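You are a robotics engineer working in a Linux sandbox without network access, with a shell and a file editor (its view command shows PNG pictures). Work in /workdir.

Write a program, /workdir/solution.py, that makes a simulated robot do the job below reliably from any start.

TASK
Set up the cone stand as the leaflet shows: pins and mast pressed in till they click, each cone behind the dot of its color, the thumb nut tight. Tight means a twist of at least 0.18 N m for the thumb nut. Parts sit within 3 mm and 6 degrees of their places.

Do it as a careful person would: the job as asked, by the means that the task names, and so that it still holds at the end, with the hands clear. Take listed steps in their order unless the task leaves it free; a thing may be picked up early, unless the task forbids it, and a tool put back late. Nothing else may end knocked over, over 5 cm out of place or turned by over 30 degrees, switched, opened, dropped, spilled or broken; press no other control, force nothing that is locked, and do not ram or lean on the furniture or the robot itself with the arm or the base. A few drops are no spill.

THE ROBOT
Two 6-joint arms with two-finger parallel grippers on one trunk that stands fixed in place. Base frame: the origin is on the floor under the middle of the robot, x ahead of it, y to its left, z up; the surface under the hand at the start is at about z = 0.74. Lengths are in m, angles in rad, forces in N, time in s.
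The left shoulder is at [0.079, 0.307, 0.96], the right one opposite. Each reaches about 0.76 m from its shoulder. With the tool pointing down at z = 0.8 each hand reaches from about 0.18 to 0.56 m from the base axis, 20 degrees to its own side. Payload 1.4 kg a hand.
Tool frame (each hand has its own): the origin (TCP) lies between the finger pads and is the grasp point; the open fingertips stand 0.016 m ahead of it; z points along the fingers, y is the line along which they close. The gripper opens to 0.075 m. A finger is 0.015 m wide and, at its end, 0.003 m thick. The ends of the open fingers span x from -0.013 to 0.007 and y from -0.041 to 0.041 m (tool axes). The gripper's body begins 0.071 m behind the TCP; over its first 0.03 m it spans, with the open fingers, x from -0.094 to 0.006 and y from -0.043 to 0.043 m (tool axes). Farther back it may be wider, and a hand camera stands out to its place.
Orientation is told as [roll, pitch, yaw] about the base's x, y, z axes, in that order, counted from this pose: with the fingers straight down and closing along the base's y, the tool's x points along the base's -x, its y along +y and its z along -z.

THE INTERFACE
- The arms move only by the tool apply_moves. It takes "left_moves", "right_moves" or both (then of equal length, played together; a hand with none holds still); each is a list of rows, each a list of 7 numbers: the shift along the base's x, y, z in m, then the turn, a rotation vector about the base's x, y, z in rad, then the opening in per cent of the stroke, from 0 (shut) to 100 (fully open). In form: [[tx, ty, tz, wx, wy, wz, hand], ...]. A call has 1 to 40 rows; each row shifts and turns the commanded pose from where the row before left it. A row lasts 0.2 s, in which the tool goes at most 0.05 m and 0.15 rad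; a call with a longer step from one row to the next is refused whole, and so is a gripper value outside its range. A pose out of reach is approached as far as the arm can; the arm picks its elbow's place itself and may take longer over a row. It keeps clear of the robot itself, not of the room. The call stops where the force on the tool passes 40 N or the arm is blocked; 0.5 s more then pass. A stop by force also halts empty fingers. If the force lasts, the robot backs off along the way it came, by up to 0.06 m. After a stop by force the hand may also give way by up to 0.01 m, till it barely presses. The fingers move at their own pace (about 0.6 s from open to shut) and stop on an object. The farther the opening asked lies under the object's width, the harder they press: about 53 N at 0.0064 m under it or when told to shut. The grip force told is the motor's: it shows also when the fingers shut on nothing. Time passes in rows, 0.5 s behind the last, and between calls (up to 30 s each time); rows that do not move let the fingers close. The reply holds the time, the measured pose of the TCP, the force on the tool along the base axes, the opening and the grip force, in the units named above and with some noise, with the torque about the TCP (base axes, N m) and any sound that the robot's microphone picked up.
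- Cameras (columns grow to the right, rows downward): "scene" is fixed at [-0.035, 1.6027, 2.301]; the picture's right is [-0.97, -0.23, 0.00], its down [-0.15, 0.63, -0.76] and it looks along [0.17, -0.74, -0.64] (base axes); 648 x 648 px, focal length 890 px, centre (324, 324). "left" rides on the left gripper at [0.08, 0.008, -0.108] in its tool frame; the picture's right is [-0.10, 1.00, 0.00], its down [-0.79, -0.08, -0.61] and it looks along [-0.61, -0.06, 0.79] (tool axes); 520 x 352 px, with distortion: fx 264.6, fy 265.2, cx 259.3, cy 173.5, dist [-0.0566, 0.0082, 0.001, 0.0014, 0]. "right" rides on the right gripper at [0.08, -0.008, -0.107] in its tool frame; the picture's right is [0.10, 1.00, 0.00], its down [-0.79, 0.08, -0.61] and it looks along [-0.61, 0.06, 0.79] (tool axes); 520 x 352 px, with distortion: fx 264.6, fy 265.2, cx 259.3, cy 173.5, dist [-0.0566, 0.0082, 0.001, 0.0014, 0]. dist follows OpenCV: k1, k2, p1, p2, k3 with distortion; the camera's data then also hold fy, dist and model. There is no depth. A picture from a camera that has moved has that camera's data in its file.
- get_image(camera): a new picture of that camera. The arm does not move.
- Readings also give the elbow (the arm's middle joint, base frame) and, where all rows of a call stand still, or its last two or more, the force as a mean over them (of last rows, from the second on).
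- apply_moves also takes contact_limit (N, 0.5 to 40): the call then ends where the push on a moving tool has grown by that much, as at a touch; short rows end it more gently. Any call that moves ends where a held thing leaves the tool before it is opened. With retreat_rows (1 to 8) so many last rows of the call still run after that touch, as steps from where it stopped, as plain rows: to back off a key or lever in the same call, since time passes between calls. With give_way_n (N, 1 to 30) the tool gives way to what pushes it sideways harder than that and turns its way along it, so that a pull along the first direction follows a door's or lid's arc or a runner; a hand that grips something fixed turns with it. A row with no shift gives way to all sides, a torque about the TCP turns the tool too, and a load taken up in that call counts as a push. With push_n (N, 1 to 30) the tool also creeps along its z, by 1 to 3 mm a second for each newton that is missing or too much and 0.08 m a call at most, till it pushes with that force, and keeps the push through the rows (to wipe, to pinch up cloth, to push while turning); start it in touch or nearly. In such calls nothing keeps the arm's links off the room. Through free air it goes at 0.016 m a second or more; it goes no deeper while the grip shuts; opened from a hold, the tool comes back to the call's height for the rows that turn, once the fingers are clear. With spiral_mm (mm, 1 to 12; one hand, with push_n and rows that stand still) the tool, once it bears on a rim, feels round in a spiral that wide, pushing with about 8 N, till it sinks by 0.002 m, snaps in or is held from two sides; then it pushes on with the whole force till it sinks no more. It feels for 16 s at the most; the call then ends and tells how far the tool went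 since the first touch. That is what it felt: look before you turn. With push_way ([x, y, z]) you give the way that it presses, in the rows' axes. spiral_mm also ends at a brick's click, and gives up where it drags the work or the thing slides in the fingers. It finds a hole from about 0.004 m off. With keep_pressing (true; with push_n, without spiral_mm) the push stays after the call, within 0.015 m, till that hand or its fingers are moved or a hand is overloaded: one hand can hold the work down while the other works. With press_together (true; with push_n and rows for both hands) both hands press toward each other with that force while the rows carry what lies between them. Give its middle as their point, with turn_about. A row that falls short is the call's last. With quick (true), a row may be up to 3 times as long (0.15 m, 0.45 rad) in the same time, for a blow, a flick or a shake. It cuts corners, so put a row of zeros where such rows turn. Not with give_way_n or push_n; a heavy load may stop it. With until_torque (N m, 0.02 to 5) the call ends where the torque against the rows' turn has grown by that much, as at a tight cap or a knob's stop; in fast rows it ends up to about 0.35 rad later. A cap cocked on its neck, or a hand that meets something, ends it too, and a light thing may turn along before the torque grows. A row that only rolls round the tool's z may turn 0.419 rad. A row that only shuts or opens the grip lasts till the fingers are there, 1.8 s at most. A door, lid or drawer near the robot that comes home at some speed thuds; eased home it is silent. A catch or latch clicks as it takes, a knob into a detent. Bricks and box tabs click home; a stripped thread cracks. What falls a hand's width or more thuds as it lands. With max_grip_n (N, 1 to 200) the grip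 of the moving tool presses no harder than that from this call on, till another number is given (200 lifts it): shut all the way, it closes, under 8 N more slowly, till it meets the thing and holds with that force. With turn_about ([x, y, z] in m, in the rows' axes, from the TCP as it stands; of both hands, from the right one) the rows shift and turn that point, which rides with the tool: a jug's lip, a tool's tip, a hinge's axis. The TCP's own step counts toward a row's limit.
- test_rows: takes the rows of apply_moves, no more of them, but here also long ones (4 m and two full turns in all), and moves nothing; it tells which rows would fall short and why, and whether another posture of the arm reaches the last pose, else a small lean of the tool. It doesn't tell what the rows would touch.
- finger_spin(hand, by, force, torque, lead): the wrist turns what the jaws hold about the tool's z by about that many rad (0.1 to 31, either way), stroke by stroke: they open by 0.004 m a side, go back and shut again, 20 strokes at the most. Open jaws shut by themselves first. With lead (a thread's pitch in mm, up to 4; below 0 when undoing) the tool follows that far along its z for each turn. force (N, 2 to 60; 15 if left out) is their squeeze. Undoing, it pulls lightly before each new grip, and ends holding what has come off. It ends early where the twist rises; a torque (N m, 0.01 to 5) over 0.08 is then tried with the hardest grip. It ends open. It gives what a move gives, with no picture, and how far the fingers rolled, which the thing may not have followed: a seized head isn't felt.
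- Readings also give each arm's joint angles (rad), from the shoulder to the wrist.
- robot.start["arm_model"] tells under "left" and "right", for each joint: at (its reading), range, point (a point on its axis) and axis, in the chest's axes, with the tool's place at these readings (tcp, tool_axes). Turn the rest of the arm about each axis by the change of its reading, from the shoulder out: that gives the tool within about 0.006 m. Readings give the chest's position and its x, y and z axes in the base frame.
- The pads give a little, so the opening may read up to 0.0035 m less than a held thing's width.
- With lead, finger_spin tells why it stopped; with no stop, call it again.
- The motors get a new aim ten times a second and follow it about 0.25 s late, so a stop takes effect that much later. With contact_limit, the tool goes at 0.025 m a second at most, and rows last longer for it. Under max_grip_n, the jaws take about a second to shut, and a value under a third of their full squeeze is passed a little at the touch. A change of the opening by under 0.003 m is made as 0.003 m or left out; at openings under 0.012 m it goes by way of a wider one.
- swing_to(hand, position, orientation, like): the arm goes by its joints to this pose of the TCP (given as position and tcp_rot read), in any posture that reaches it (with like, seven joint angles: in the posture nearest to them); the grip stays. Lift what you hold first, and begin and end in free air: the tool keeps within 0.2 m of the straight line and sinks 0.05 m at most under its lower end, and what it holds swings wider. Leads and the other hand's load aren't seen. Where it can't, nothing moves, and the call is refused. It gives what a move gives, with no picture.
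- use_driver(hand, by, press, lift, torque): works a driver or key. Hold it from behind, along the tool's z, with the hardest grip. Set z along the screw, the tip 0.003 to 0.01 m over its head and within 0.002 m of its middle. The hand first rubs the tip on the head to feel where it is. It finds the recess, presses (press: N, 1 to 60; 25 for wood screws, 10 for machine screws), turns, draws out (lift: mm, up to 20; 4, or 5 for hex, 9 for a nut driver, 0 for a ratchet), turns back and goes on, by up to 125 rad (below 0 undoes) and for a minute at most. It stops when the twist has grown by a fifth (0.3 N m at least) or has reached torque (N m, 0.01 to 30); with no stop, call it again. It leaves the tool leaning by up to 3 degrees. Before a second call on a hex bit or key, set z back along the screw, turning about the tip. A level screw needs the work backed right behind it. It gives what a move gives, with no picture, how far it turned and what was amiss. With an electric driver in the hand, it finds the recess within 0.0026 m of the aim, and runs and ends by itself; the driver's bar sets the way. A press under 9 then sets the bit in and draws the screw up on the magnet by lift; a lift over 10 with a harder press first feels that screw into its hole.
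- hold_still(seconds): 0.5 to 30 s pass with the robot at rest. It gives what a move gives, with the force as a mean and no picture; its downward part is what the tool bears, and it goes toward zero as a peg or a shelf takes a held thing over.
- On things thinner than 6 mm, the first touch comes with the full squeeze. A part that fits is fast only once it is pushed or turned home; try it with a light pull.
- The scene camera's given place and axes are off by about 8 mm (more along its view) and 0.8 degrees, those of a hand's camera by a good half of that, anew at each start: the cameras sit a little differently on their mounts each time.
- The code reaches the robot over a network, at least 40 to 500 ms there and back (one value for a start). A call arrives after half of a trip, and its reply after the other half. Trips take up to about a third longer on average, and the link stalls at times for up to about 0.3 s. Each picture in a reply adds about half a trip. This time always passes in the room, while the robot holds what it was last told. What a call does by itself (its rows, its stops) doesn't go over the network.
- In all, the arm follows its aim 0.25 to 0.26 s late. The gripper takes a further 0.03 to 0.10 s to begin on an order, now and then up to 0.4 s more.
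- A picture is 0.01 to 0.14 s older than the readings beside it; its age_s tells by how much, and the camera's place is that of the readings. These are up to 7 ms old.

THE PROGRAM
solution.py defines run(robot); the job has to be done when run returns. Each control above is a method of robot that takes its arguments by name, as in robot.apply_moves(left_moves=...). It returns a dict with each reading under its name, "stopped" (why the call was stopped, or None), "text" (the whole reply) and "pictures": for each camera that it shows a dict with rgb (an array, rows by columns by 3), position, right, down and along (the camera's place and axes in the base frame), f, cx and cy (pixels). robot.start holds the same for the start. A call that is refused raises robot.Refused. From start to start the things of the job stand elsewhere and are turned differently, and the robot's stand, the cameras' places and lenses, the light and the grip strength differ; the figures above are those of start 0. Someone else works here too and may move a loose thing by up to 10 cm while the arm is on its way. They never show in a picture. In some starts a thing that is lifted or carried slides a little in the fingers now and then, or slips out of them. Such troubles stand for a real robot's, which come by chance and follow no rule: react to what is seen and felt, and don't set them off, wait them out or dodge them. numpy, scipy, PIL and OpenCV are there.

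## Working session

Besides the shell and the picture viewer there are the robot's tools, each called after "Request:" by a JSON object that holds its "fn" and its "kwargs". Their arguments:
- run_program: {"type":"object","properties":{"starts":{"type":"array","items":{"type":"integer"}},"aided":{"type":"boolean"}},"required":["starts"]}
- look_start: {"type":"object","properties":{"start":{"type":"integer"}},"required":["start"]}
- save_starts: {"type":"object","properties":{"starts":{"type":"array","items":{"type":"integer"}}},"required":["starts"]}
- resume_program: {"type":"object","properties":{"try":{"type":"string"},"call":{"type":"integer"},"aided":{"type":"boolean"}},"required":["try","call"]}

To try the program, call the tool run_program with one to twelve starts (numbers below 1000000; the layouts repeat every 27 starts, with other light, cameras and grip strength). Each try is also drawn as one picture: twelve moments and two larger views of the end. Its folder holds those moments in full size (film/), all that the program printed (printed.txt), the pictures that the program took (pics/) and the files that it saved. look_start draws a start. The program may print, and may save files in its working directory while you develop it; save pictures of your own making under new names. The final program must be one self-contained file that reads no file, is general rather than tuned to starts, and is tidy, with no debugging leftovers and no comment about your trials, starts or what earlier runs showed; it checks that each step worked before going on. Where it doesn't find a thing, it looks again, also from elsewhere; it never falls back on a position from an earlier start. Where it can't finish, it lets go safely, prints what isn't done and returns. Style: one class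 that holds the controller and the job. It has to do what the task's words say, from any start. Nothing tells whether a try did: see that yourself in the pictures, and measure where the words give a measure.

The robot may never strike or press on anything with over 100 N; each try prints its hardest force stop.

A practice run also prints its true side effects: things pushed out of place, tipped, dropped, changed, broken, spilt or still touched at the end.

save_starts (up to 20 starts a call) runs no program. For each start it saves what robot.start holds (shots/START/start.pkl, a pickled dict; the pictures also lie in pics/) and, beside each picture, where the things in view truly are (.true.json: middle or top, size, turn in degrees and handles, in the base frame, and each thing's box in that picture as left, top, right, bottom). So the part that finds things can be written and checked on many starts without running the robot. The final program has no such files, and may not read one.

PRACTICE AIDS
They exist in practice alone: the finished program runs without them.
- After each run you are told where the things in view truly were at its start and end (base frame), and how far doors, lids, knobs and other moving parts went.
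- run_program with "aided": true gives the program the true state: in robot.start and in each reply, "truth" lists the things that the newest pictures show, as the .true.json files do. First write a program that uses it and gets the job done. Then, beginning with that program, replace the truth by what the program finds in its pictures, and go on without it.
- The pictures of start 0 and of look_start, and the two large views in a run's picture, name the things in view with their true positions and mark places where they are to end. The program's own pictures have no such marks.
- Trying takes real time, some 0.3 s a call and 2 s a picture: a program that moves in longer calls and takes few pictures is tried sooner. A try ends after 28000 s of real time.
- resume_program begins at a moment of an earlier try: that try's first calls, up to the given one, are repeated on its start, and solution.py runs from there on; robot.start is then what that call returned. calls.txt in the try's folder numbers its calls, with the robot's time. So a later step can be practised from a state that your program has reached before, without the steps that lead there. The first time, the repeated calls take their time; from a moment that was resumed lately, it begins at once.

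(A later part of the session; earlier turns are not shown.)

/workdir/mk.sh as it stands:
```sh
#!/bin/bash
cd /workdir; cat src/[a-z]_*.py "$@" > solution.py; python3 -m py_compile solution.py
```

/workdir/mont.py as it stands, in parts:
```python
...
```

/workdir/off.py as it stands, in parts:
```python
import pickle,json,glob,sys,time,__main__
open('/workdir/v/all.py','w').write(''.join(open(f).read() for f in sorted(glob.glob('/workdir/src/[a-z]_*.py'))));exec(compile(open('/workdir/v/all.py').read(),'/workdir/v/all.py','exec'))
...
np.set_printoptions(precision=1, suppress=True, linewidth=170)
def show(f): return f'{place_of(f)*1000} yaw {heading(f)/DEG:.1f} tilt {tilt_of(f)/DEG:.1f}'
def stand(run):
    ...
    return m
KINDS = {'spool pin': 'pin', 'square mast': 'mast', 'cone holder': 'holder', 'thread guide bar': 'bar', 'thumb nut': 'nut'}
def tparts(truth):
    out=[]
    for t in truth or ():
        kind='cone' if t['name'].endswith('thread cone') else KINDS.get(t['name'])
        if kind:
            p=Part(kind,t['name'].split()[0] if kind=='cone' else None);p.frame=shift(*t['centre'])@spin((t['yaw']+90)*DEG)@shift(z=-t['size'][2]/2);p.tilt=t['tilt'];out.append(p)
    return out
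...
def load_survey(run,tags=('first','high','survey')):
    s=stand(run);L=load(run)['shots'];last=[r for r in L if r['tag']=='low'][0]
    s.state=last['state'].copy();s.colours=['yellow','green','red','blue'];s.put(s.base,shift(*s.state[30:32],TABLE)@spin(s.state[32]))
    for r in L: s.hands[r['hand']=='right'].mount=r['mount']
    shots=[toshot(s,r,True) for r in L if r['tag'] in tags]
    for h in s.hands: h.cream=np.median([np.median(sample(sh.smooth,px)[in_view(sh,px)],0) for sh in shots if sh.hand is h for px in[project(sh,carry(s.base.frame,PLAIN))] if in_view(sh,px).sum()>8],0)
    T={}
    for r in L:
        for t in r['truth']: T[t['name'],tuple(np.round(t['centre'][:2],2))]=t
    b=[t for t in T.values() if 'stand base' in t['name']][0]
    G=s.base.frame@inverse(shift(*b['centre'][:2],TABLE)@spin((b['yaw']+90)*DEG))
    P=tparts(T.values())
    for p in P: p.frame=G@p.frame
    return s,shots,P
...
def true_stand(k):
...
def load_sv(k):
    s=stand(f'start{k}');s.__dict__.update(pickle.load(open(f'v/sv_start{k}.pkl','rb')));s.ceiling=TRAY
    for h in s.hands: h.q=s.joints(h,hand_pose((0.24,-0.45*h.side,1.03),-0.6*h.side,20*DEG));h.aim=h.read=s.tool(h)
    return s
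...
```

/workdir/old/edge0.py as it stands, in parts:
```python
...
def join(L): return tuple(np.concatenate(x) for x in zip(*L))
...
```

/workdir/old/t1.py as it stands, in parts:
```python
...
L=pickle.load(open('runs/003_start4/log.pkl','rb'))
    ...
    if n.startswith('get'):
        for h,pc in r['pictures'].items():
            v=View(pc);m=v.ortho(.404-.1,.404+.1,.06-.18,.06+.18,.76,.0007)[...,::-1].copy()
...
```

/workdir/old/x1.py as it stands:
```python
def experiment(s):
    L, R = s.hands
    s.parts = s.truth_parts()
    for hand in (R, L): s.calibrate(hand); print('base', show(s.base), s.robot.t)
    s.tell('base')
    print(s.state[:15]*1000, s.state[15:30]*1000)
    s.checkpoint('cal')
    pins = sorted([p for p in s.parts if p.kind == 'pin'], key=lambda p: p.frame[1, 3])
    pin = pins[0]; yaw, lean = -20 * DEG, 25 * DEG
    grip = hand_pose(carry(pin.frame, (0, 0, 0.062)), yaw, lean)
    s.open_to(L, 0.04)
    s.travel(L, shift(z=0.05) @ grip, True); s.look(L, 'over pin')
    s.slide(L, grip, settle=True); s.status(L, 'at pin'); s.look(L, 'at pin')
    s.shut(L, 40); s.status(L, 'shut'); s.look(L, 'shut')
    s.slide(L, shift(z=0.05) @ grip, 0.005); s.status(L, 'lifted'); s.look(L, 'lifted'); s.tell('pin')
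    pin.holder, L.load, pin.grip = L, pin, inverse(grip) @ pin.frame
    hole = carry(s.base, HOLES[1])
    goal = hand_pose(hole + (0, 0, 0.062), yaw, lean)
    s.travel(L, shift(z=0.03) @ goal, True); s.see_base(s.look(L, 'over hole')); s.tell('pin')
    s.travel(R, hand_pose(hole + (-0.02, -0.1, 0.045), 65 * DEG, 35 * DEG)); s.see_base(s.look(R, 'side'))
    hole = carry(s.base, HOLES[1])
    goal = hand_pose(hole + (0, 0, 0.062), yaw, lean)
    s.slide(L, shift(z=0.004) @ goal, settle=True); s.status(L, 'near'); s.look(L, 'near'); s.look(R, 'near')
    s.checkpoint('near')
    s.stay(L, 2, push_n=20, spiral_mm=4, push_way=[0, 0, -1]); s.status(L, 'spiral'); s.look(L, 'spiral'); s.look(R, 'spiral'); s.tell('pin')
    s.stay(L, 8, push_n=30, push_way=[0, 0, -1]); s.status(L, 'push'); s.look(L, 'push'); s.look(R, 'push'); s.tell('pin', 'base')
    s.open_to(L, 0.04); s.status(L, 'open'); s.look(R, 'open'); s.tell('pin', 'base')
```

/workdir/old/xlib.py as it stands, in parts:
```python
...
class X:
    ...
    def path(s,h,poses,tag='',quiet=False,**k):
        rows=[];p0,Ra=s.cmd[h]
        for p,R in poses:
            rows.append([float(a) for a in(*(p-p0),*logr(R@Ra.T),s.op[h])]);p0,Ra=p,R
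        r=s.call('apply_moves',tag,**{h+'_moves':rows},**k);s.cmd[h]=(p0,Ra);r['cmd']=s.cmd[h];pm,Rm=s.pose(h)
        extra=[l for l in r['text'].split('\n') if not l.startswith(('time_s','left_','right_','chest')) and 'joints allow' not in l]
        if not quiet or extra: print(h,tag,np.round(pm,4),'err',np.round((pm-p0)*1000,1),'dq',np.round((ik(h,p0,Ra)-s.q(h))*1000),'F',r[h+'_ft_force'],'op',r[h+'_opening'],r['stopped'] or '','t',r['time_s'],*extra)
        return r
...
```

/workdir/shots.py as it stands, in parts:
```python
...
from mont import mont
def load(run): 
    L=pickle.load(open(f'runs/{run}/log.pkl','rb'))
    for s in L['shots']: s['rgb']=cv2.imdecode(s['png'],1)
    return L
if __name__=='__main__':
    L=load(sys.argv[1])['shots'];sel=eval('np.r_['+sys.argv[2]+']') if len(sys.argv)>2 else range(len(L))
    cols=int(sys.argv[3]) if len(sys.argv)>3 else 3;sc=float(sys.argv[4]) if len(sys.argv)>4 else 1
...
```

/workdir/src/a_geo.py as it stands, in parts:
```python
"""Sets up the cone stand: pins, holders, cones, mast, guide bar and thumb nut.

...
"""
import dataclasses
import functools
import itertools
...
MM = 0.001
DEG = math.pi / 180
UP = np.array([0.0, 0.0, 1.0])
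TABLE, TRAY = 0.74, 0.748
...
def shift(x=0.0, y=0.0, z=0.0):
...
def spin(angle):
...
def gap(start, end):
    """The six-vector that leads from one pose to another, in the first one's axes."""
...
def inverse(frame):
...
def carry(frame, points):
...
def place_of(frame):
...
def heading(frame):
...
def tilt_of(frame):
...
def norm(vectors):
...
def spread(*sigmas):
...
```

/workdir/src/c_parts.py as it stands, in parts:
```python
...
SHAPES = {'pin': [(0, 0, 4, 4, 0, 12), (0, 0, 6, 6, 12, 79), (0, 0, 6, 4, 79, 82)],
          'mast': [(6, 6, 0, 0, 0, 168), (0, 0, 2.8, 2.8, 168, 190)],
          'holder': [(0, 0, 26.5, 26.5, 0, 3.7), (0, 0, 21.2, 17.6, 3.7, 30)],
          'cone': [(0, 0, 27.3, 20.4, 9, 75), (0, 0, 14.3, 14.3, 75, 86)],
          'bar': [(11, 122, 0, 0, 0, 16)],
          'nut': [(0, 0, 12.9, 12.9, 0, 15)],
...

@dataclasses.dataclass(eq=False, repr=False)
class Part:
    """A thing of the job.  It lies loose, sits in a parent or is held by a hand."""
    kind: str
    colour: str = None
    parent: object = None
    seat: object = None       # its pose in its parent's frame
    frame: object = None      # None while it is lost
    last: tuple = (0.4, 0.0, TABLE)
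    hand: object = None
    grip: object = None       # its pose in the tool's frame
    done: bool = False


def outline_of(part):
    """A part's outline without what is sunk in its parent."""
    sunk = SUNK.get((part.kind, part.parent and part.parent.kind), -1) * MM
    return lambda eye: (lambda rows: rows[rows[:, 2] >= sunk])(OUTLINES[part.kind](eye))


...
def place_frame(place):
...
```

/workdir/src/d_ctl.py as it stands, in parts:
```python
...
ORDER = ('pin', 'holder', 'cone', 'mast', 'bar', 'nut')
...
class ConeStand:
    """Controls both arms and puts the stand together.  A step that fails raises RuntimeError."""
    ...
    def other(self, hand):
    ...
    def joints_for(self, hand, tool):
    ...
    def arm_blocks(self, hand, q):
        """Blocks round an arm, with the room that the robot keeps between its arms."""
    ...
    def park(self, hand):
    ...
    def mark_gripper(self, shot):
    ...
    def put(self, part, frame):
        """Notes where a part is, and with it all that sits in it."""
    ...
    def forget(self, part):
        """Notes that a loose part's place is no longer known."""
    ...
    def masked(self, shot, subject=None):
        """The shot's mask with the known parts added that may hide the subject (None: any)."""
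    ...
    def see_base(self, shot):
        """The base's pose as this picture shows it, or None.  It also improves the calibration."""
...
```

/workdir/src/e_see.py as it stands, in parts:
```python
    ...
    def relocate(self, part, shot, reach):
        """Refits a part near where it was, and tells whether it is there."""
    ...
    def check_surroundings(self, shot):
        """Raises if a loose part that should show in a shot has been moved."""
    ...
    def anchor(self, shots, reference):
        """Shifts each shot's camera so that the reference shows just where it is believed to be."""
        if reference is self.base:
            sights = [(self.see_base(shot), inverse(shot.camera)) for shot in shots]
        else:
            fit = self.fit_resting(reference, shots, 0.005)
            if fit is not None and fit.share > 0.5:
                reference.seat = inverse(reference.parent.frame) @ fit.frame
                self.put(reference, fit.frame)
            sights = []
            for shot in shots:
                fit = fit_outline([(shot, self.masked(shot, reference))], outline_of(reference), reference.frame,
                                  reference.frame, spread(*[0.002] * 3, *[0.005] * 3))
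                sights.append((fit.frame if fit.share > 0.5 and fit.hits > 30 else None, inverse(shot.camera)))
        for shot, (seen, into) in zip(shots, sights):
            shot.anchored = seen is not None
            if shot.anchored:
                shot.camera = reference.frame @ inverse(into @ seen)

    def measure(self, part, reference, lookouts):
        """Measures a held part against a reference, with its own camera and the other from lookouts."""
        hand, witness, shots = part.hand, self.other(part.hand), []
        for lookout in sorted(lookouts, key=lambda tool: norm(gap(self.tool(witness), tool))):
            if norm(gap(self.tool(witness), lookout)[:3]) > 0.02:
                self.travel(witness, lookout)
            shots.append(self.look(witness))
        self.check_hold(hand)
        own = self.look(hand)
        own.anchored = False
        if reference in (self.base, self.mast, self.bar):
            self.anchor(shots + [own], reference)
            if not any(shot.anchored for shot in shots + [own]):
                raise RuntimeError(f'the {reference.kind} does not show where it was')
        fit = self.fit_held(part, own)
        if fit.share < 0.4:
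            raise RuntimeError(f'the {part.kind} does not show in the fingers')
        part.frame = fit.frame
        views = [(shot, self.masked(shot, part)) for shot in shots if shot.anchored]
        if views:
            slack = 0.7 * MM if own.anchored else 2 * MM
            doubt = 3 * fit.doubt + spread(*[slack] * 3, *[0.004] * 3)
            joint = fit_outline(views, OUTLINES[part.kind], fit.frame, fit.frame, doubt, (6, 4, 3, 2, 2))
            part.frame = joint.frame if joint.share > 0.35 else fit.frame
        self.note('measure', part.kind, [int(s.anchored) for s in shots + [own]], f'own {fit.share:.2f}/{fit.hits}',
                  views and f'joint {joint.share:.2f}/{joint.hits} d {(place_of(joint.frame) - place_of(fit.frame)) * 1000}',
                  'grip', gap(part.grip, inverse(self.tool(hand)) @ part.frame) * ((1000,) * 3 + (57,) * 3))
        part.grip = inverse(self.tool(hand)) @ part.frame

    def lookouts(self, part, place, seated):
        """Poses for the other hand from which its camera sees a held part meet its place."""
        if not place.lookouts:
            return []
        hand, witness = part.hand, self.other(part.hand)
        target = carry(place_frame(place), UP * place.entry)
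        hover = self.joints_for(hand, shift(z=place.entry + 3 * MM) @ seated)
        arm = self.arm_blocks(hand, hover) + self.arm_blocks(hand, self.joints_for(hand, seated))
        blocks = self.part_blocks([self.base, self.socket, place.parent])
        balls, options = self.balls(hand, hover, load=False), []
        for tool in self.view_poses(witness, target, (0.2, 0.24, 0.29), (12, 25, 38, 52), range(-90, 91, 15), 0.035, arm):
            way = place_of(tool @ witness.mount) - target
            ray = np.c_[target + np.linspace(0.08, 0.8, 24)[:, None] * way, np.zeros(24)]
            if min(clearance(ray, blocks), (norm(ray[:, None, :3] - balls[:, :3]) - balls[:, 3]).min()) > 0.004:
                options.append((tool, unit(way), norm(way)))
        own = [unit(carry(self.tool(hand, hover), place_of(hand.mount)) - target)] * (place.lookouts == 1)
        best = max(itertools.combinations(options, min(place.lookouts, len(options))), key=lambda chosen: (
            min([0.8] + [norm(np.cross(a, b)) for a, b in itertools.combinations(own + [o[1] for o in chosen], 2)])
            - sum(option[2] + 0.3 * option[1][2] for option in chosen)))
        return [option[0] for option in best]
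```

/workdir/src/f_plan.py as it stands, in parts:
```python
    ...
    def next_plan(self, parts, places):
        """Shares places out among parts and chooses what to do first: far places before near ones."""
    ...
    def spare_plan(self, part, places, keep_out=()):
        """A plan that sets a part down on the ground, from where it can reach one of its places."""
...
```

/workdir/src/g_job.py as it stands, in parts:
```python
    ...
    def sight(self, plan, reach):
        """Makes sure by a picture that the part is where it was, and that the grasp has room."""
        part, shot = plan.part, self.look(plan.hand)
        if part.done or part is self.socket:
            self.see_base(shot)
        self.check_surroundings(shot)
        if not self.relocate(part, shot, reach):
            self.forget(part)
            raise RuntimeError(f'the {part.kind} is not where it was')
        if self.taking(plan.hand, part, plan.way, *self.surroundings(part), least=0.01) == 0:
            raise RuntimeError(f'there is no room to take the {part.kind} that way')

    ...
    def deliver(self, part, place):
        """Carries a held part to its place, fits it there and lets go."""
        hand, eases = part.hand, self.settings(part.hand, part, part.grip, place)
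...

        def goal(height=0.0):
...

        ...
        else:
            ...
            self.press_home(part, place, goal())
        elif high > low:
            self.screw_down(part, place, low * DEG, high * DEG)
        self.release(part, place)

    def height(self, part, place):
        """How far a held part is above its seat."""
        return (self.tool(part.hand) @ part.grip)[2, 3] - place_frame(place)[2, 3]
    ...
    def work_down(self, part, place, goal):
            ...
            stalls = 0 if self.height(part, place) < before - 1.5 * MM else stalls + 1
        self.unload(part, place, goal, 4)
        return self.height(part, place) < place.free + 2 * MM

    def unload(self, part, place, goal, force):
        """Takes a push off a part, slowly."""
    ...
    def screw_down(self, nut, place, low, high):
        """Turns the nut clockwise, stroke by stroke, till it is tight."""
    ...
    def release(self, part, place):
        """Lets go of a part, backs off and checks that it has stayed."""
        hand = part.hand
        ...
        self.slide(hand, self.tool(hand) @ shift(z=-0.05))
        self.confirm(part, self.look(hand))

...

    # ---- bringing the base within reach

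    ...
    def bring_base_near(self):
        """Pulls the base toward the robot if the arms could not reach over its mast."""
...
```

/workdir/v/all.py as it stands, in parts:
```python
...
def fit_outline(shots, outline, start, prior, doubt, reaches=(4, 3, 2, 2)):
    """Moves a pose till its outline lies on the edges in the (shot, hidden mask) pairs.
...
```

```bash
cd /workdir; ls runs/018_start2/pics | head -8; ls runs/018_start2/pics | wc -l; du -sh runs; df -h . | tail -1; head -12 runs/018_start2/calls.txt; python3 -c "
from shots import load
print([s['n'] for s in load('018_start2')['shots']][:5])"
```

```text
000_left.json
000_left.png
000_right.json
000_right.png
000_scene.json
000_scene.png
006_left.json
006_left.png
68
448M	runs
/dev/vda        252G  1.9G   80G   3% /
1 0.8 s apply_moves
2 2.1 s apply_moves
3 5.8 s apply_moves
4 9.6 s apply_moves
5 9.8 s get_image
6 13.8 s apply_moves
7 13.9 s get_image
8 17.6 s apply_moves
9 17.8 s get_image
10 19.6 s apply_moves
11 19.8 s get_image
12 22.1 s apply_moves
[5, 7, 9, 11, 13]
```

```bash
cd /workdir; python3 - <<'E'
s=open('src/g_job.py').read()
s=s.replace('''        part, shot = plan.part, self.look(plan.hand)
        if part.done or part is self.socket:
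            self.see_base(shot)
        self.check_surroundings(shot)
        if not self.relocate(part, shot, reach):
''','''        part, shot = plan.part, self.look(plan.hand)
        base = self.see_base(shot) if part.parent is self.base else None
        self.check_surroundings(shot)
        if base is not None:
            part.frame = base @ part.seat
        elif not self.relocate(part, shot, reach):
''')
s=s.replace('''        elif high > low:
            self.screw_down(part, place, low * DEG, high * DEG)
        self.release(part, place)
''','''        elif high > low:
            self.park(self.other(hand))
            self.screw_down(part, place, low * DEG, high * DEG)
        self.release(part, place)
        self.confirm(part, hand, lookouts)
''')
a=s.index("        self.confirm(part, self.look(hand))");b=s.index("    # ---- bringing the base")
s=s[:a]+'''
    def confirm(self, part, hand, lookouts):
        """Checks by sight that a part has stayed where it was put."""
        shots = [self.look(hand)]
        if not part.done:
            if not self.relocate(part, shots[0], 0.008):
                self.forget(part)
            return
        if part is not self.nut:
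            shots.append(self.look(self.other(hand)))
        self.anchor(shots, part.parent)
        fit = self.fit_resting(part, shots, 0.004)
        self.note('confirm', part.kind, [int(s.anchored) for s in shots], fit and round(fit.share, 2), fit and gap(part.frame, fit.frame) * ((1000,) * 3 + (57,) * 3))

'''+s[b:]
s=s.replace('"""Lets go of a part, backs off and checks that it has stayed."""','"""Lets go of a part and backs off."""')
s=s.replace('''        self.unload(part, place, goal, 4)
        return self.height(part, place) < place.free + 2 * MM
''','''        self.unload(part, place, goal, 4)
        return self.height(part, place) < place.free + (2 * MM if place.parent else 0.01)
''')
open('src/g_job.py','w').write(s)
s=open('src/e_see.py').read()
a=s.index("        if reference is self.base:\n            sights");b=s.index("    def measure(")
s=s[:a]+'''        sights = [(self.see_base(shot), shot.camera) for shot in shots]
        for shot in shots:
            self.mark_gripper(shot)
        if reference is not self.base:
            fit = self.fit_resting(reference, shots, 0.005)
            if fit is not None and fit.share > 0.5:
                reference.seat = inverse(reference.parent.frame) @ fit.frame
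                self.put(reference, fit.frame)
            fits = [fit_outline([(shot, self.masked(shot, reference))], outline_of(reference), reference.frame,
                                reference.frame, spread(*[0.002] * 3, *[0.005] * 3)) for shot in shots]
            sights = [(fit.frame if fit.share > 0.5 and fit.hits > 30 else None, shot.camera)
                      for fit, shot in zip(fits, shots)]
        for shot, (seen, camera) in zip(shots, sights):
            shot.anchored = seen is not None
            if shot.anchored:
                shot.camera = reference.frame @ inverse(seen) @ camera

'''+s[b:]
s=s.replace('''        arm = self.arm_blocks(hand, hover) + self.arm_blocks(hand, self.joints_for(hand, seated))
''','''        arm = [piece for tool in (self.tool(hand, hover), seated, seated @ shift(z=-0.05))
               for piece in self.arm_blocks(hand, self.joints_for(hand, tool))]
''')
open('src/e_see.py','w').write(s)
s=open('shots.py').read()
s=s.replace("    for s in L['shots']: s['rgb']=cv2.imdecode(s['png'],1)\n","""    for s in L['shots']:
        if 'png' in s: s['rgb']=cv2.imdecode(s['png'],1)
    L['shots']=[Lazy(s,run=run) for s in L['shots']]
""").replace("def load(run)","""class Lazy(dict):
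    def __missing__(s,k):
        if k!='rgb': raise KeyError(k)
        return cv2.imread(f"runs/{s['run']}/pics/{s['file']:03d}_{s['hand']}.png")[...,::-1].copy()
def load(run)""")
open('shots.py','w').write(s)
E
cat > dev.py <<'E'

import pickle, time, traceback, os, sys
np.set_printoptions(precision=1, suppress=True, linewidth=250)
RESUME = {}; STOP = None
class Logged:
    def __init__(s, robot): s.r = robot; s.start = robot.start; s.Refused = robot.Refused; s.n = 0; s.first = 0; s.truth = robot.start.get('truth'); s.t = 0; s.calls = []; s.out = open('log.txt', 'w', buffering=1)
    def say(s, *a): print(f'[{s.n} t{s.t:.0f}]', *a, file=s.out)
    def __getattr__(s, name):
        def call(**k):
            s.n += 1
            r = getattr(s.r, name)(**k)
            if r.get('truth'): s.truth = r['truth']
            s.t = r.get('time_s', s.t)
            extra = [l for l in r['text'].split('\n') if l and not l.startswith(('time_s', 'left_', 'right_', 'chest')) and 'joints allow' not in l]
            if extra and name != 'get_image': s.say('   >>', ' | '.join(extra)[:300])
            s.calls.append((s.n, name, {a: b for a, b in r.items() if a.startswith(('left_', 'right_', 'time'))}))
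            return r
        return call
def show(f): return 'None' if f is None else f'{place_of(f)*1000} yaw {heading(f)/DEG:.1f} tilt {tilt_of(f)/DEG:.1f}'
KINDS = {'spool pin': 'pin', 'square mast': 'mast', 'cone holder': 'holder', 'thread guide bar': 'bar', 'thumb nut': 'nut'}
class Stop(Exception): pass
class Dev(ConeStand):
    def __init__(s, robot):
        s.shots = []; s.tag = ''; s.resumed = False; s.troubles = []; s.count = 0; s.bt = None
        if len(robot.start.get('pictures', ())) == 3: super().__init__(Logged(robot))
        else:
            s.robot = Logged(robot); t = round(robot.start['time_s'], 1)
            path = min(RESUME, key=lambda p: abs(s.load(p)['time'] - t)); s.__dict__.update(s.load(path)); s.robot.n = s.robot.first = s.calls; s.resumed = True
    def load(s, path):
        class U(pickle.Unpickler):
            def find_class(u, m, n): return Part if n == 'Part' else super().find_class(m, n)
        return U(open(path, 'rb')).load()
    def note(s, *a): s.robot.say(*a)
    def state_copy(s): return [dict(kind=p.kind, colour=p.colour, frame=p.frame, seat=p.seat, parent=p.parent and s.parts.index(p.parent), hand=p.hand and p.hand.name, grip=p.grip, done=p.done) for p in s.parts]
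    def look(s, hand):
        shot = super().look(hand); o = s.other(hand)
        s.shots.append(dict(n=s.robot.n, file=s.robot.n + 1 - s.robot.first, tag=sys._getframe(1).f_code.co_name + ' ' + s.tag, hand=hand.name, q=hand.q, opening=hand.opening, state=s.state.copy(), mount=hand.mount, mounts=[h.mount for h in s.hands], camera=shot.camera,
            tool=s.tool(hand), other=s.tool(o), oq=o.q, oo=o.opening, f=shot.focal, c=shot.centre, lens=shot.lens, truth=s.robot.truth, parts=s.state_copy(), cream=hand.cream))
        b = [t for t in s.robot.truth or () if 'stand base' in t['name']]
        if b: s.bt = shift(*b[0]['centre'][:2], TABLE) @ spin((b[0]['yaw'] + 90) * DEG)
        return shot
    def error(s, part):
        if not s.robot.truth or s.bt is None or part.frame is None: return ''
        mid = carry(s.bt @ inverse(s.base.frame) @ part.frame, UP * SHAPES[part.kind][-1][-1] * MM / 2)
        c = [t for t in s.robot.truth if ('cone' if t['name'].endswith('thread cone') else KINDS.get(t['name'])) == part.kind]
        if not c: return ''
        t = min(c, key=lambda t: norm(mid - t['centre']))
        return f"ERR {(mid - t['centre']) * 1000} tilt {tilt_of(part.frame)/DEG:.1f}/{t['tilt']}"
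    def survey(s):
        if s.resumed: return
        s.tag = 'survey'; super().survey(); s.note('base', show(s.base.frame), s.colours)
        for p in s.parts: s.note(' ', p.kind, p.colour or '', show(p.frame))
    def persist(s, step, *a):
        s.count += 1; s.checkpoint(f'{s.count:02d}_' + '_'.join(map(str, a)))
        if STOP and STOP(s, a): raise Stop
        def logged(*a):
            try: return step(*a)
            except Exception as e:
                s.note('TROUBLE', repr(e), [f'{f.name}:{f.lineno}' for f in traceback.extract_tb(e.__traceback__)][1:]); raise
        return super().persist(logged, *a)
    def recover(s):
        s.note('recover'); s.tag = 'recover'
        try: super().recover()
        except Exception as e:
            s.note('TROUBLE', repr(e), [f'{f.name}:{f.lineno}' for f in traceback.extract_tb(e.__traceback__)][1:]); raise
    def grasp(s, plan):
        s.tag = plan.part.kind; w = plan.way
        s.note('GRASP', plan.part.kind, plan.part.colour or '', plan.hand.name, f'az {w.azimuth/DEG:.0f} lean {w.lean/DEG:.0f} follow {w.follow} roll {w.roll/DEG:.0f} ease {plan.ease:.2f}', show(plan.part.frame))
        g = super().grasp(plan); s.note(f'  shut {plan.hand.opening*1000:.1f}'); return g
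    def fit_resting(s, part, shots, reach):
        fit = super().fit_resting(part, shots, reach)
        if s.tag != 'survey' and sys._getframe(1).f_code.co_name != 'confirm':
            s.note('  fit', sys._getframe(2).f_code.co_name, part.kind, fit and f'{fit.share:.2f} d {(place_of(fit.frame) - place_of(part.frame)) * 1000} z {fit.frame[2,3]*1000:.1f} tilt {tilt_of(fit.frame)/DEG:.1f}')
        return fit
    def deliver(s, part, place):
        s.note('DELIVER', part.kind, place.parent and place.parent.kind, show(place_frame(place))); s.place = place; super().deliver(part, place)
    def measure(s, part, reference, lookouts):
        super().measure(part, reference, lookouts)
        if reference: s.note('    at', gap(place_frame(s.place), part.frame)[:3] * 1000, s.error(part))
    def bear(s, hand, goal, part, forces, wiggle=0.0):
        try: super().bear(hand, goal, part, forces, wiggle)
        finally:
            f = s.tool(hand) @ part.grip; g = gap(goal @ part.grip, f)
            s.note(f'  bear {forces[-1]:.0f} w{wiggle} aim {((goal @ part.grip)[2,3] - place_frame(s.place)[2,3])*1000:.1f} at', (place_of(f) - place_of(place_frame(s.place))) * 1000, 'rot', g[3:] / DEG, 'F', hand.force)
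    def confirm(s, part, hand, lookouts):
        super().confirm(part, hand, lookouts); s.note('  placed', s.error(part))
    def pull_base(s, goal):
        s.note('PULL', show(s.base.frame), '->', show(goal)); super().pull_base(goal); s.note('  base', show(s.base.frame))
    def checkpoint(s, name):
        s.calls = s.robot.n; s.time = s.robot.t
        class P(pickle.Pickler):
            def reducer_override(p, o): return (globals_part, (), o.__dict__) if isinstance(o, Part) else NotImplemented
        d = {k: v for k, v in s.__dict__.items() if k not in ('robot', 'shots', 'resumed')}
        open(f'cp_{name}.pkl', 'wb').write(dumps(d)); s.note('checkpoint', name, 'call', s.robot.n, f'cpu {time.process_time():.0f}')
    def save(s):
        pickle.dump(dict(shots=s.shots, calls=s.robot.calls), open('log.pkl', 'wb'))
import types
sys.modules['partmod'] = types.ModuleType('partmod'); sys.modules['partmod'].Part = Part; Part.__module__ = 'partmod'
dumps = pickle.dumps
def run(robot):
    s = Dev(robot)
    try: s.run()
    except Stop: pass
    except Exception: traceback.print_exc(); s.note(traceback.format_exc())
    finally: s.save()
E
python3 - <<'E'
s=open('/workdir/dev.py').read()
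s=s.replace('''        class P(pickle.Pickler):
            def reducer_override(p, o): return (globals_part, (), o.__dict__) if isinstance(o, Part) else NotImplemented
''','')
open('/workdir/dev.py','w').write(s)
s=open('/workdir/src/c_parts.py').read()
a=s.index('@dataclasses');b=s.index('def outline_of')
s=s[:a]+'''class Part:
    """A thing of the job.  It lies loose, sits in a parent or is held by a hand."""

    def __init__(self, kind, colour=None, parent=None, seat=None):
        self.kind, self.colour, self.done = kind, colour, False
        self.frame, self.last = None, (0.4, 0.0, TABLE)    # no frame: it is lost
        self.parent, self.seat = parent, seat              # seat: its pose in the parent's frame
        self.hand, self.grip = None, None                  # grip: its pose in the tool's frame


'''+s[b:]
open('/workdir/src/c_parts.py','w').write(s)
s=open('/workdir/src/a_geo.py').read()
s=s.replace('import dataclasses\n','')
open('/workdir/src/a_geo.py','w').write(s)
E
cat > t4.py <<'E'
from off import *
def seq(s):
    out=[]
    def do(kind):
        o=[]
        while s.places(kind):
            parts=[p for p in s.parts if p.kind==kind and not p.done]
            if not parts: break
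            places=s.places(kind)[:len(parts)] if kind!='cone' else s.places(kind)
            plan=s.next_plan(parts,places);p=plan.part
            tag=lambda plan:f'{plan.hand.name[0]}{plan.way.lean/DEG:.0f}'+('r'*(plan.way.roll!=0))+f':{plan.ease*10:.0f}'
            if plan.ease<.2 and hasattr(s,'spare') and p not in moved:
                moved.append(p)
                try: sp=s.spare_plan(p,[q for q in places if q.colour==p.colour]);s.put(p,sp.place.seat);o.append('>'+tag(sp));continue
                except RuntimeError: pass
            o.append(tag(plan) if plan.ease>0 else 'XX')
            p.parent,p.seat,p.done=plan.place.parent,plan.place.seat,True;s.put(p,place_frame(plan.place))
        out.append(kind[0].upper()+' '+' '.join(o))
    moved=[]
    if hasattr(s,'spare'):
        def take(plan): out.append(f'clear {plan.part.kind} {plan.hand.name[0]}{plan.way.lean/DEG:.0f}:{plan.ease*10:.0f}')
        def deliver(part,place): s.put(part,place.seat);out.append(str((place_of(place.seat)*1000).round()))
        def grasp(plan): out.append(f'pull {plan.part.kind} {plan.hand.name[0]}{plan.way.lean/DEG:.0f}:{plan.ease*10:.0f}');raise StopIteration
        def pull(goal):
            try: ConeStand.pull_base(s,goal)
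            except StopIteration: pass
            s.put(s.base,goal);out.append(f'{goal[0,3]:.3f}')
        s.take,s.deliver,s.grasp,s.pull_base=take,deliver,grasp,pull
        try: s.bring_base_near()
        except RuntimeError as e: out.append(str(e))
    for k in ORDER: do(k)
    return ' '.join(out)
if __name__=='__main__':
  for k in eval(sys.argv[1]):
    if os.path.exists(f'v/sv_start{k}.pkl'): s=load_sv(k);s.spare=True
    else: s=true_stand(k)
    t=time.time();x=s.base.frame[0,3]
    print(k,f'{x:.3f},{s.base.frame[1,3]:.2f}',seq(s),f'{time.time()-t:.0f}s',flush=True)
E
python3 t1.py > /dev/null; export OMP_NUM_THREADS=1; (python3 t4.py "0,1,2,3,5,6" > v/o1.txt &  python3 t4.py "9,10,13,21,23,26" > v/o2.txt; wait); sort -k2 v/o1.txt v/o2.txt
```

```text
26 0.403,-0.02 P l25:10 l25:10 l25:10 l25:10 H l12:10 r12:10 r46r:4 XX C r23:9 r15:10 r15:10 r15:9 M l31:8 B XX N l38:6 44s
6 0.404,0.00 P l25:10 l25:10 l25:10 l25:10 H l12:9 l12:8 r12:10 l12:9 C r30:8 r15:9 r15:10 r15:10 M l25:9 B XX N l32:5 30s
3 0.409,-0.09 P l25:10 l25:10 l25:10 r32:9 H l28:8 l12:9 l12:10 r3:7 C r15:10 r15:10 r15:9 r15:9 M l43:6 B XX N r38:6 33s
10 0.409,0.01 P l25:10 l25:10 l25:10 l25:10 H l12:10 l12:10 l12:9 r3r:3 C r30:8 r15:9 r15:10 r15:10 M l25:9 B l35:6 N l32:5 35s
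5 0.410,-0.03 P l25:9 l25:10 l25:10 l25:10 H l41:6 l12:10 l12:9 XX C r23:9 r15:10 r15:10 r15:10 M l31:8 B r23r:4 N r38:5 43s
2 0.417,0.08 P l25:10 l25:10 l25:10 l25:10 H l20:9 l12:10 l12:10 l12:10 C r42:7 r30:8 r23:9 r15:9 M l18:10 B l23:7 N l32:7 30s
9 0.428,-0.02 P l25:9 l25:10 l25:10 l25:10 H l41:6 l12:10 l12:9 r12:10 C r30:8 r15:10 r15:10 r15:9 M l31:8 B r35:6 N l44:5 27s
0 0.454,-0.09 clear holder l12:10 [268.  -4. 740.] pull socket r10:10 0.405 P l25:10 l25:10 l25:10 r38:8 H l12:10 l12:10 r35:6 r12:10 C r15:10 r15:10 r15:9 r15:9 M l43:6 B r30:7 N r44:4 30s
1 0.494,-0.15 pull socket r20:10 0.405 P l38:8 l25:10 l25:10 r38:8 H l46:5 l28:8 l12:10 r12:9 C r30:8 r15:9 r15:9 r15:9 M l49:5 B r30:5 N r44:4 31s
21 0.502,0.07 clear holder r12:10 [ 316. -148.  740.] clear holder l12:10 [400. 296. 748.] pull socket l28:10 0.405 P l25:10 l25:10 l25:10 l25:10 H l12:10 r12:10 l35:7 l41:6 C r36:7 r30:8 r15:10 r23:9 M l25:8 B r44:3 N l32:6 28s
23 0.518,0.01 pull socket l35:10 0.405 P l25:10 l25:10 l25:10 l25:10 H l12:10 l12:10 l35:7 l12r:3 C r30:8 r15:9 r15:10 r15:10 M l31:8 B r35:7 N l38:6 31s
13 0.548,-0.03 clear holder l28:8 [412. 236. 748.] pull socket r41:9 0.405 P l32:9 l25:10 l25:10 l25:10 H l20:9 l12:10 l12:10 >l46r:1 l28:8 C r30:8 r15:10 r15:10 r30:8 M l37:7 B r23:5 N l44:5 37s
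```

```bash
cd /workdir; ./mk.sh dev.py
```

```text
(no output)
```

Request:
{"fn": "run_program", "kwargs": {"starts": [2,1], "aided": true}}

```text
start 2: the program ran to its end; ended at 3383 s after 1588 calls; force stops 0; side effects: cs mast is still touched; picture: runs/019_start2/film.png
truly, at the start (base frame, m): cone stand base middle [0.432, 0.064, 0.762], turned -84.0 degrees; cone holder middle [0.332, 0.592, 0.755], turned 135.0 degrees; yellow thread cone middle [0.521, -0.329, 0.791], turned -73.0 degrees; cone holder middle [0.467, 0.538, 0.76], turned -71.0 degrees; green thread cone middle [0.411, -0.17, 0.791], turned -90.0 degrees; cone holder middle [0.286, 0.162, 0.755], turned -144.0 degrees; red thread cone middle [0.401, -0.305, 0.791], turned -90.0 degrees; cone holder middle [0.375, 0.323, 0.763], turned -14.0 degrees; blue thread cone middle [0.489, -0.147, 0.791], turned -118.0 degrees; thread guide bar middle [0.275, -0.132, 0.755], turned -81.0 degrees; spool pin middle [0.436, 0.475, 0.793], turned -90.0 degrees; spool pin middle [0.436, 0.415, 0.793], turned -90.0 degrees; spool pin middle [0.436, 0.355, 0.793], turned -90.0 degrees; spool pin middle [0.436, 0.295, 0.793], turned -90.0 degrees; square mast middle [0.516, 0.415, 0.843], turned -90.0 degrees; thumb nut middle [0.511, 0.315, 0.755], turned -90.0 degrees
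truly, at the end (base frame, m): cone stand base middle [0.432, 0.064, 0.762], turned -84.0 degrees; cone holder middle [0.419, 0.026, 0.776], turned 10.0 degrees; yellow thread cone middle [0.405, 0.168, 0.807], turned -23.0 degrees; cone holder middle [0.412, 0.098, 0.776], turned -175.0 degrees; green thread cone middle [0.413, 0.096, 0.807], turned -37.0 degrees; cone holder middle [0.427, -0.045, 0.776], turned 180.0 degrees; red thread cone middle [0.419, 0.025, 0.807], turned -8.0 degrees; cone holder middle [0.404, 0.169, 0.776], turned -45.0 degrees; blue thread cone middle [0.427, -0.046, 0.807], turned -50.0 degrees; thread guide bar middle [0.275, -0.132, 0.755], turned -81.0 degrees; square mast middle [0.51, 0.413, 0.876], turned -90.0 degrees; thumb nut middle [0.513, 0.315, 0.755], turned -90.0 degrees; cone stand pin parts board middle [0.418, 0.385, 0.759], turned -90.0 degrees; cone stand thread parts board middle [0.416, -0.245, 0.744], turned -90.0 degrees; leaflet middle [0.701, 0.104, 0.873], turned -94.0 degrees
Trouble: the base does not show where it was.
Trouble: the base does not show where it was.
Trouble: the base does not show where it was.
Trouble: the base does not show where it was.
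Trouble: the base does not show where it was.
Trouble: the base does not show where it was.
Trouble: the base does not show where it was.
Trouble: the base does not show where it was.
Giving up: a step keeps failing.
Trouble: the mast does not go in.
Trouble: the mast does not go in.
Trouble: the mast does not go in.
Trouble: the mast does not go in.
Trouble: the mast does not go in.
Trouble: the mast does not go in.
Traceback (most recent call last):
  File "solution.py", line 2010, in run
    try: s.run()
         ~~~~~^^
  File "solution.py", line 1904, in run
    self.persist(self.let_go)
    ~~~~~~~~~~~~^^^^^^^^^^^^^
  File "solution.py", line 1970, in persist
    return super().persist(logged, *a)
           ~~~~~~~~~~~~~~~^^^^^^^^^^^^
  File "solution.py", line 1883, in persist
    raise RuntimeError('a step keeps failing')
RuntimeError: a step keeps failing

start 1: the program ran to its end; ended at 1469 s after 693 calls; force stops 0; side effects: none; picture: runs/019_start1/film.png
truly, at the start (base frame, m): cone stand base middle [0.493, -0.142, 0.762], turned -87.0 degrees; cone holder middle [0.348, 0.267, 0.763], turned 160.0 degrees; yellow thread cone middle [0.57, -0.498, 0.791], turned 94.0 degrees; cone holder middle [0.628, 0.099, 0.759], turned -57.0 degrees; green thread cone middle [0.464, -0.377, 0.791], turned -89.0 degrees; cone holder middle [0.447, 0.268, 0.763], turned -83.0 degrees; red thread cone middle [0.455, -0.512, 0.791], turned -89.0 degrees; cone holder middle [0.358, 0.037, 0.761], turned -32.0 degrees; blue thread cone middle [0.546, -0.377, 0.791], turned -3.0 degrees; thread guide bar middle [0.37, -0.453, 0.756], turned -89.0 degrees; spool pin middle [0.499, 0.268, 0.793], turned -92.0 degrees; spool pin middle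 [0.497, 0.208, 0.793], turned -92.0 degrees; spool pin middle [0.494, 0.148, 0.793], turned -92.0 degrees; spool pin middle [0.492, 0.088, 0.793], turned -92.0 degrees; square mast middle [0.577, 0.205, 0.843], turned -92.0 degrees; thumb nut middle [0.568, 0.105, 0.755], turned -92.0 degrees
truly, at the end (base frame, m): cone stand base middle [0.437, -0.145, 0.762], turned -89.0 degrees; cone holder middle [0.348, 0.266, 0.763], turned 160.0 degrees; yellow thread cone middle [0.57, -0.498, 0.791], turned 94.0 degrees; cone holder middle [0.629, 0.099, 0.759], turned -57.0 degrees; green thread cone middle [0.464, -0.377, 0.791], turned -89.0 degrees; cone holder middle [0.447, 0.267, 0.763], turned -83.0 degrees; red thread cone middle [0.455, -0.512, 0.791], turned -89.0 degrees; cone holder middle [0.359, 0.037, 0.761], turned -32.0 degrees; blue thread cone middle [0.546, -0.377, 0.791], turned -3.0 degrees; thread guide bar middle [0.37, -0.453, 0.756], turned -89.0 degrees; spool pin middle [0.5, 0.267, 0.793], turned -92.0 degrees; spool pin middle [0.497, 0.207, 0.793], turned -92.0 degrees; spool pin middle [0.519, 0.155, 0.767], turned 32.0 degrees; spool pin middle [0.493, 0.088, 0.793], turned -92.0 degrees; square mast middle [0.577, 0.204, 0.843], turned -92.0 degrees; thumb nut middle [0.568, 0.105, 0.755], turned -92.0 degrees
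Trouble: the socket is not where it was.
Trouble: a pose is out of the left arm's reach.
Trouble: the left arm was stopped: out of reach.
Trouble: the left arm was stopped: out of reach.
Trouble: the left arm was stopped: out of reach.
Trouble: the left arm was stopped: out of reach.
Giving up: a step keeps failing.
Trouble: the pin does not go in.
Not fitted: pin, pin, pin, pin, mast, cone, cone, cone, cone, bar, holder, holder, holder, holder, nut
```

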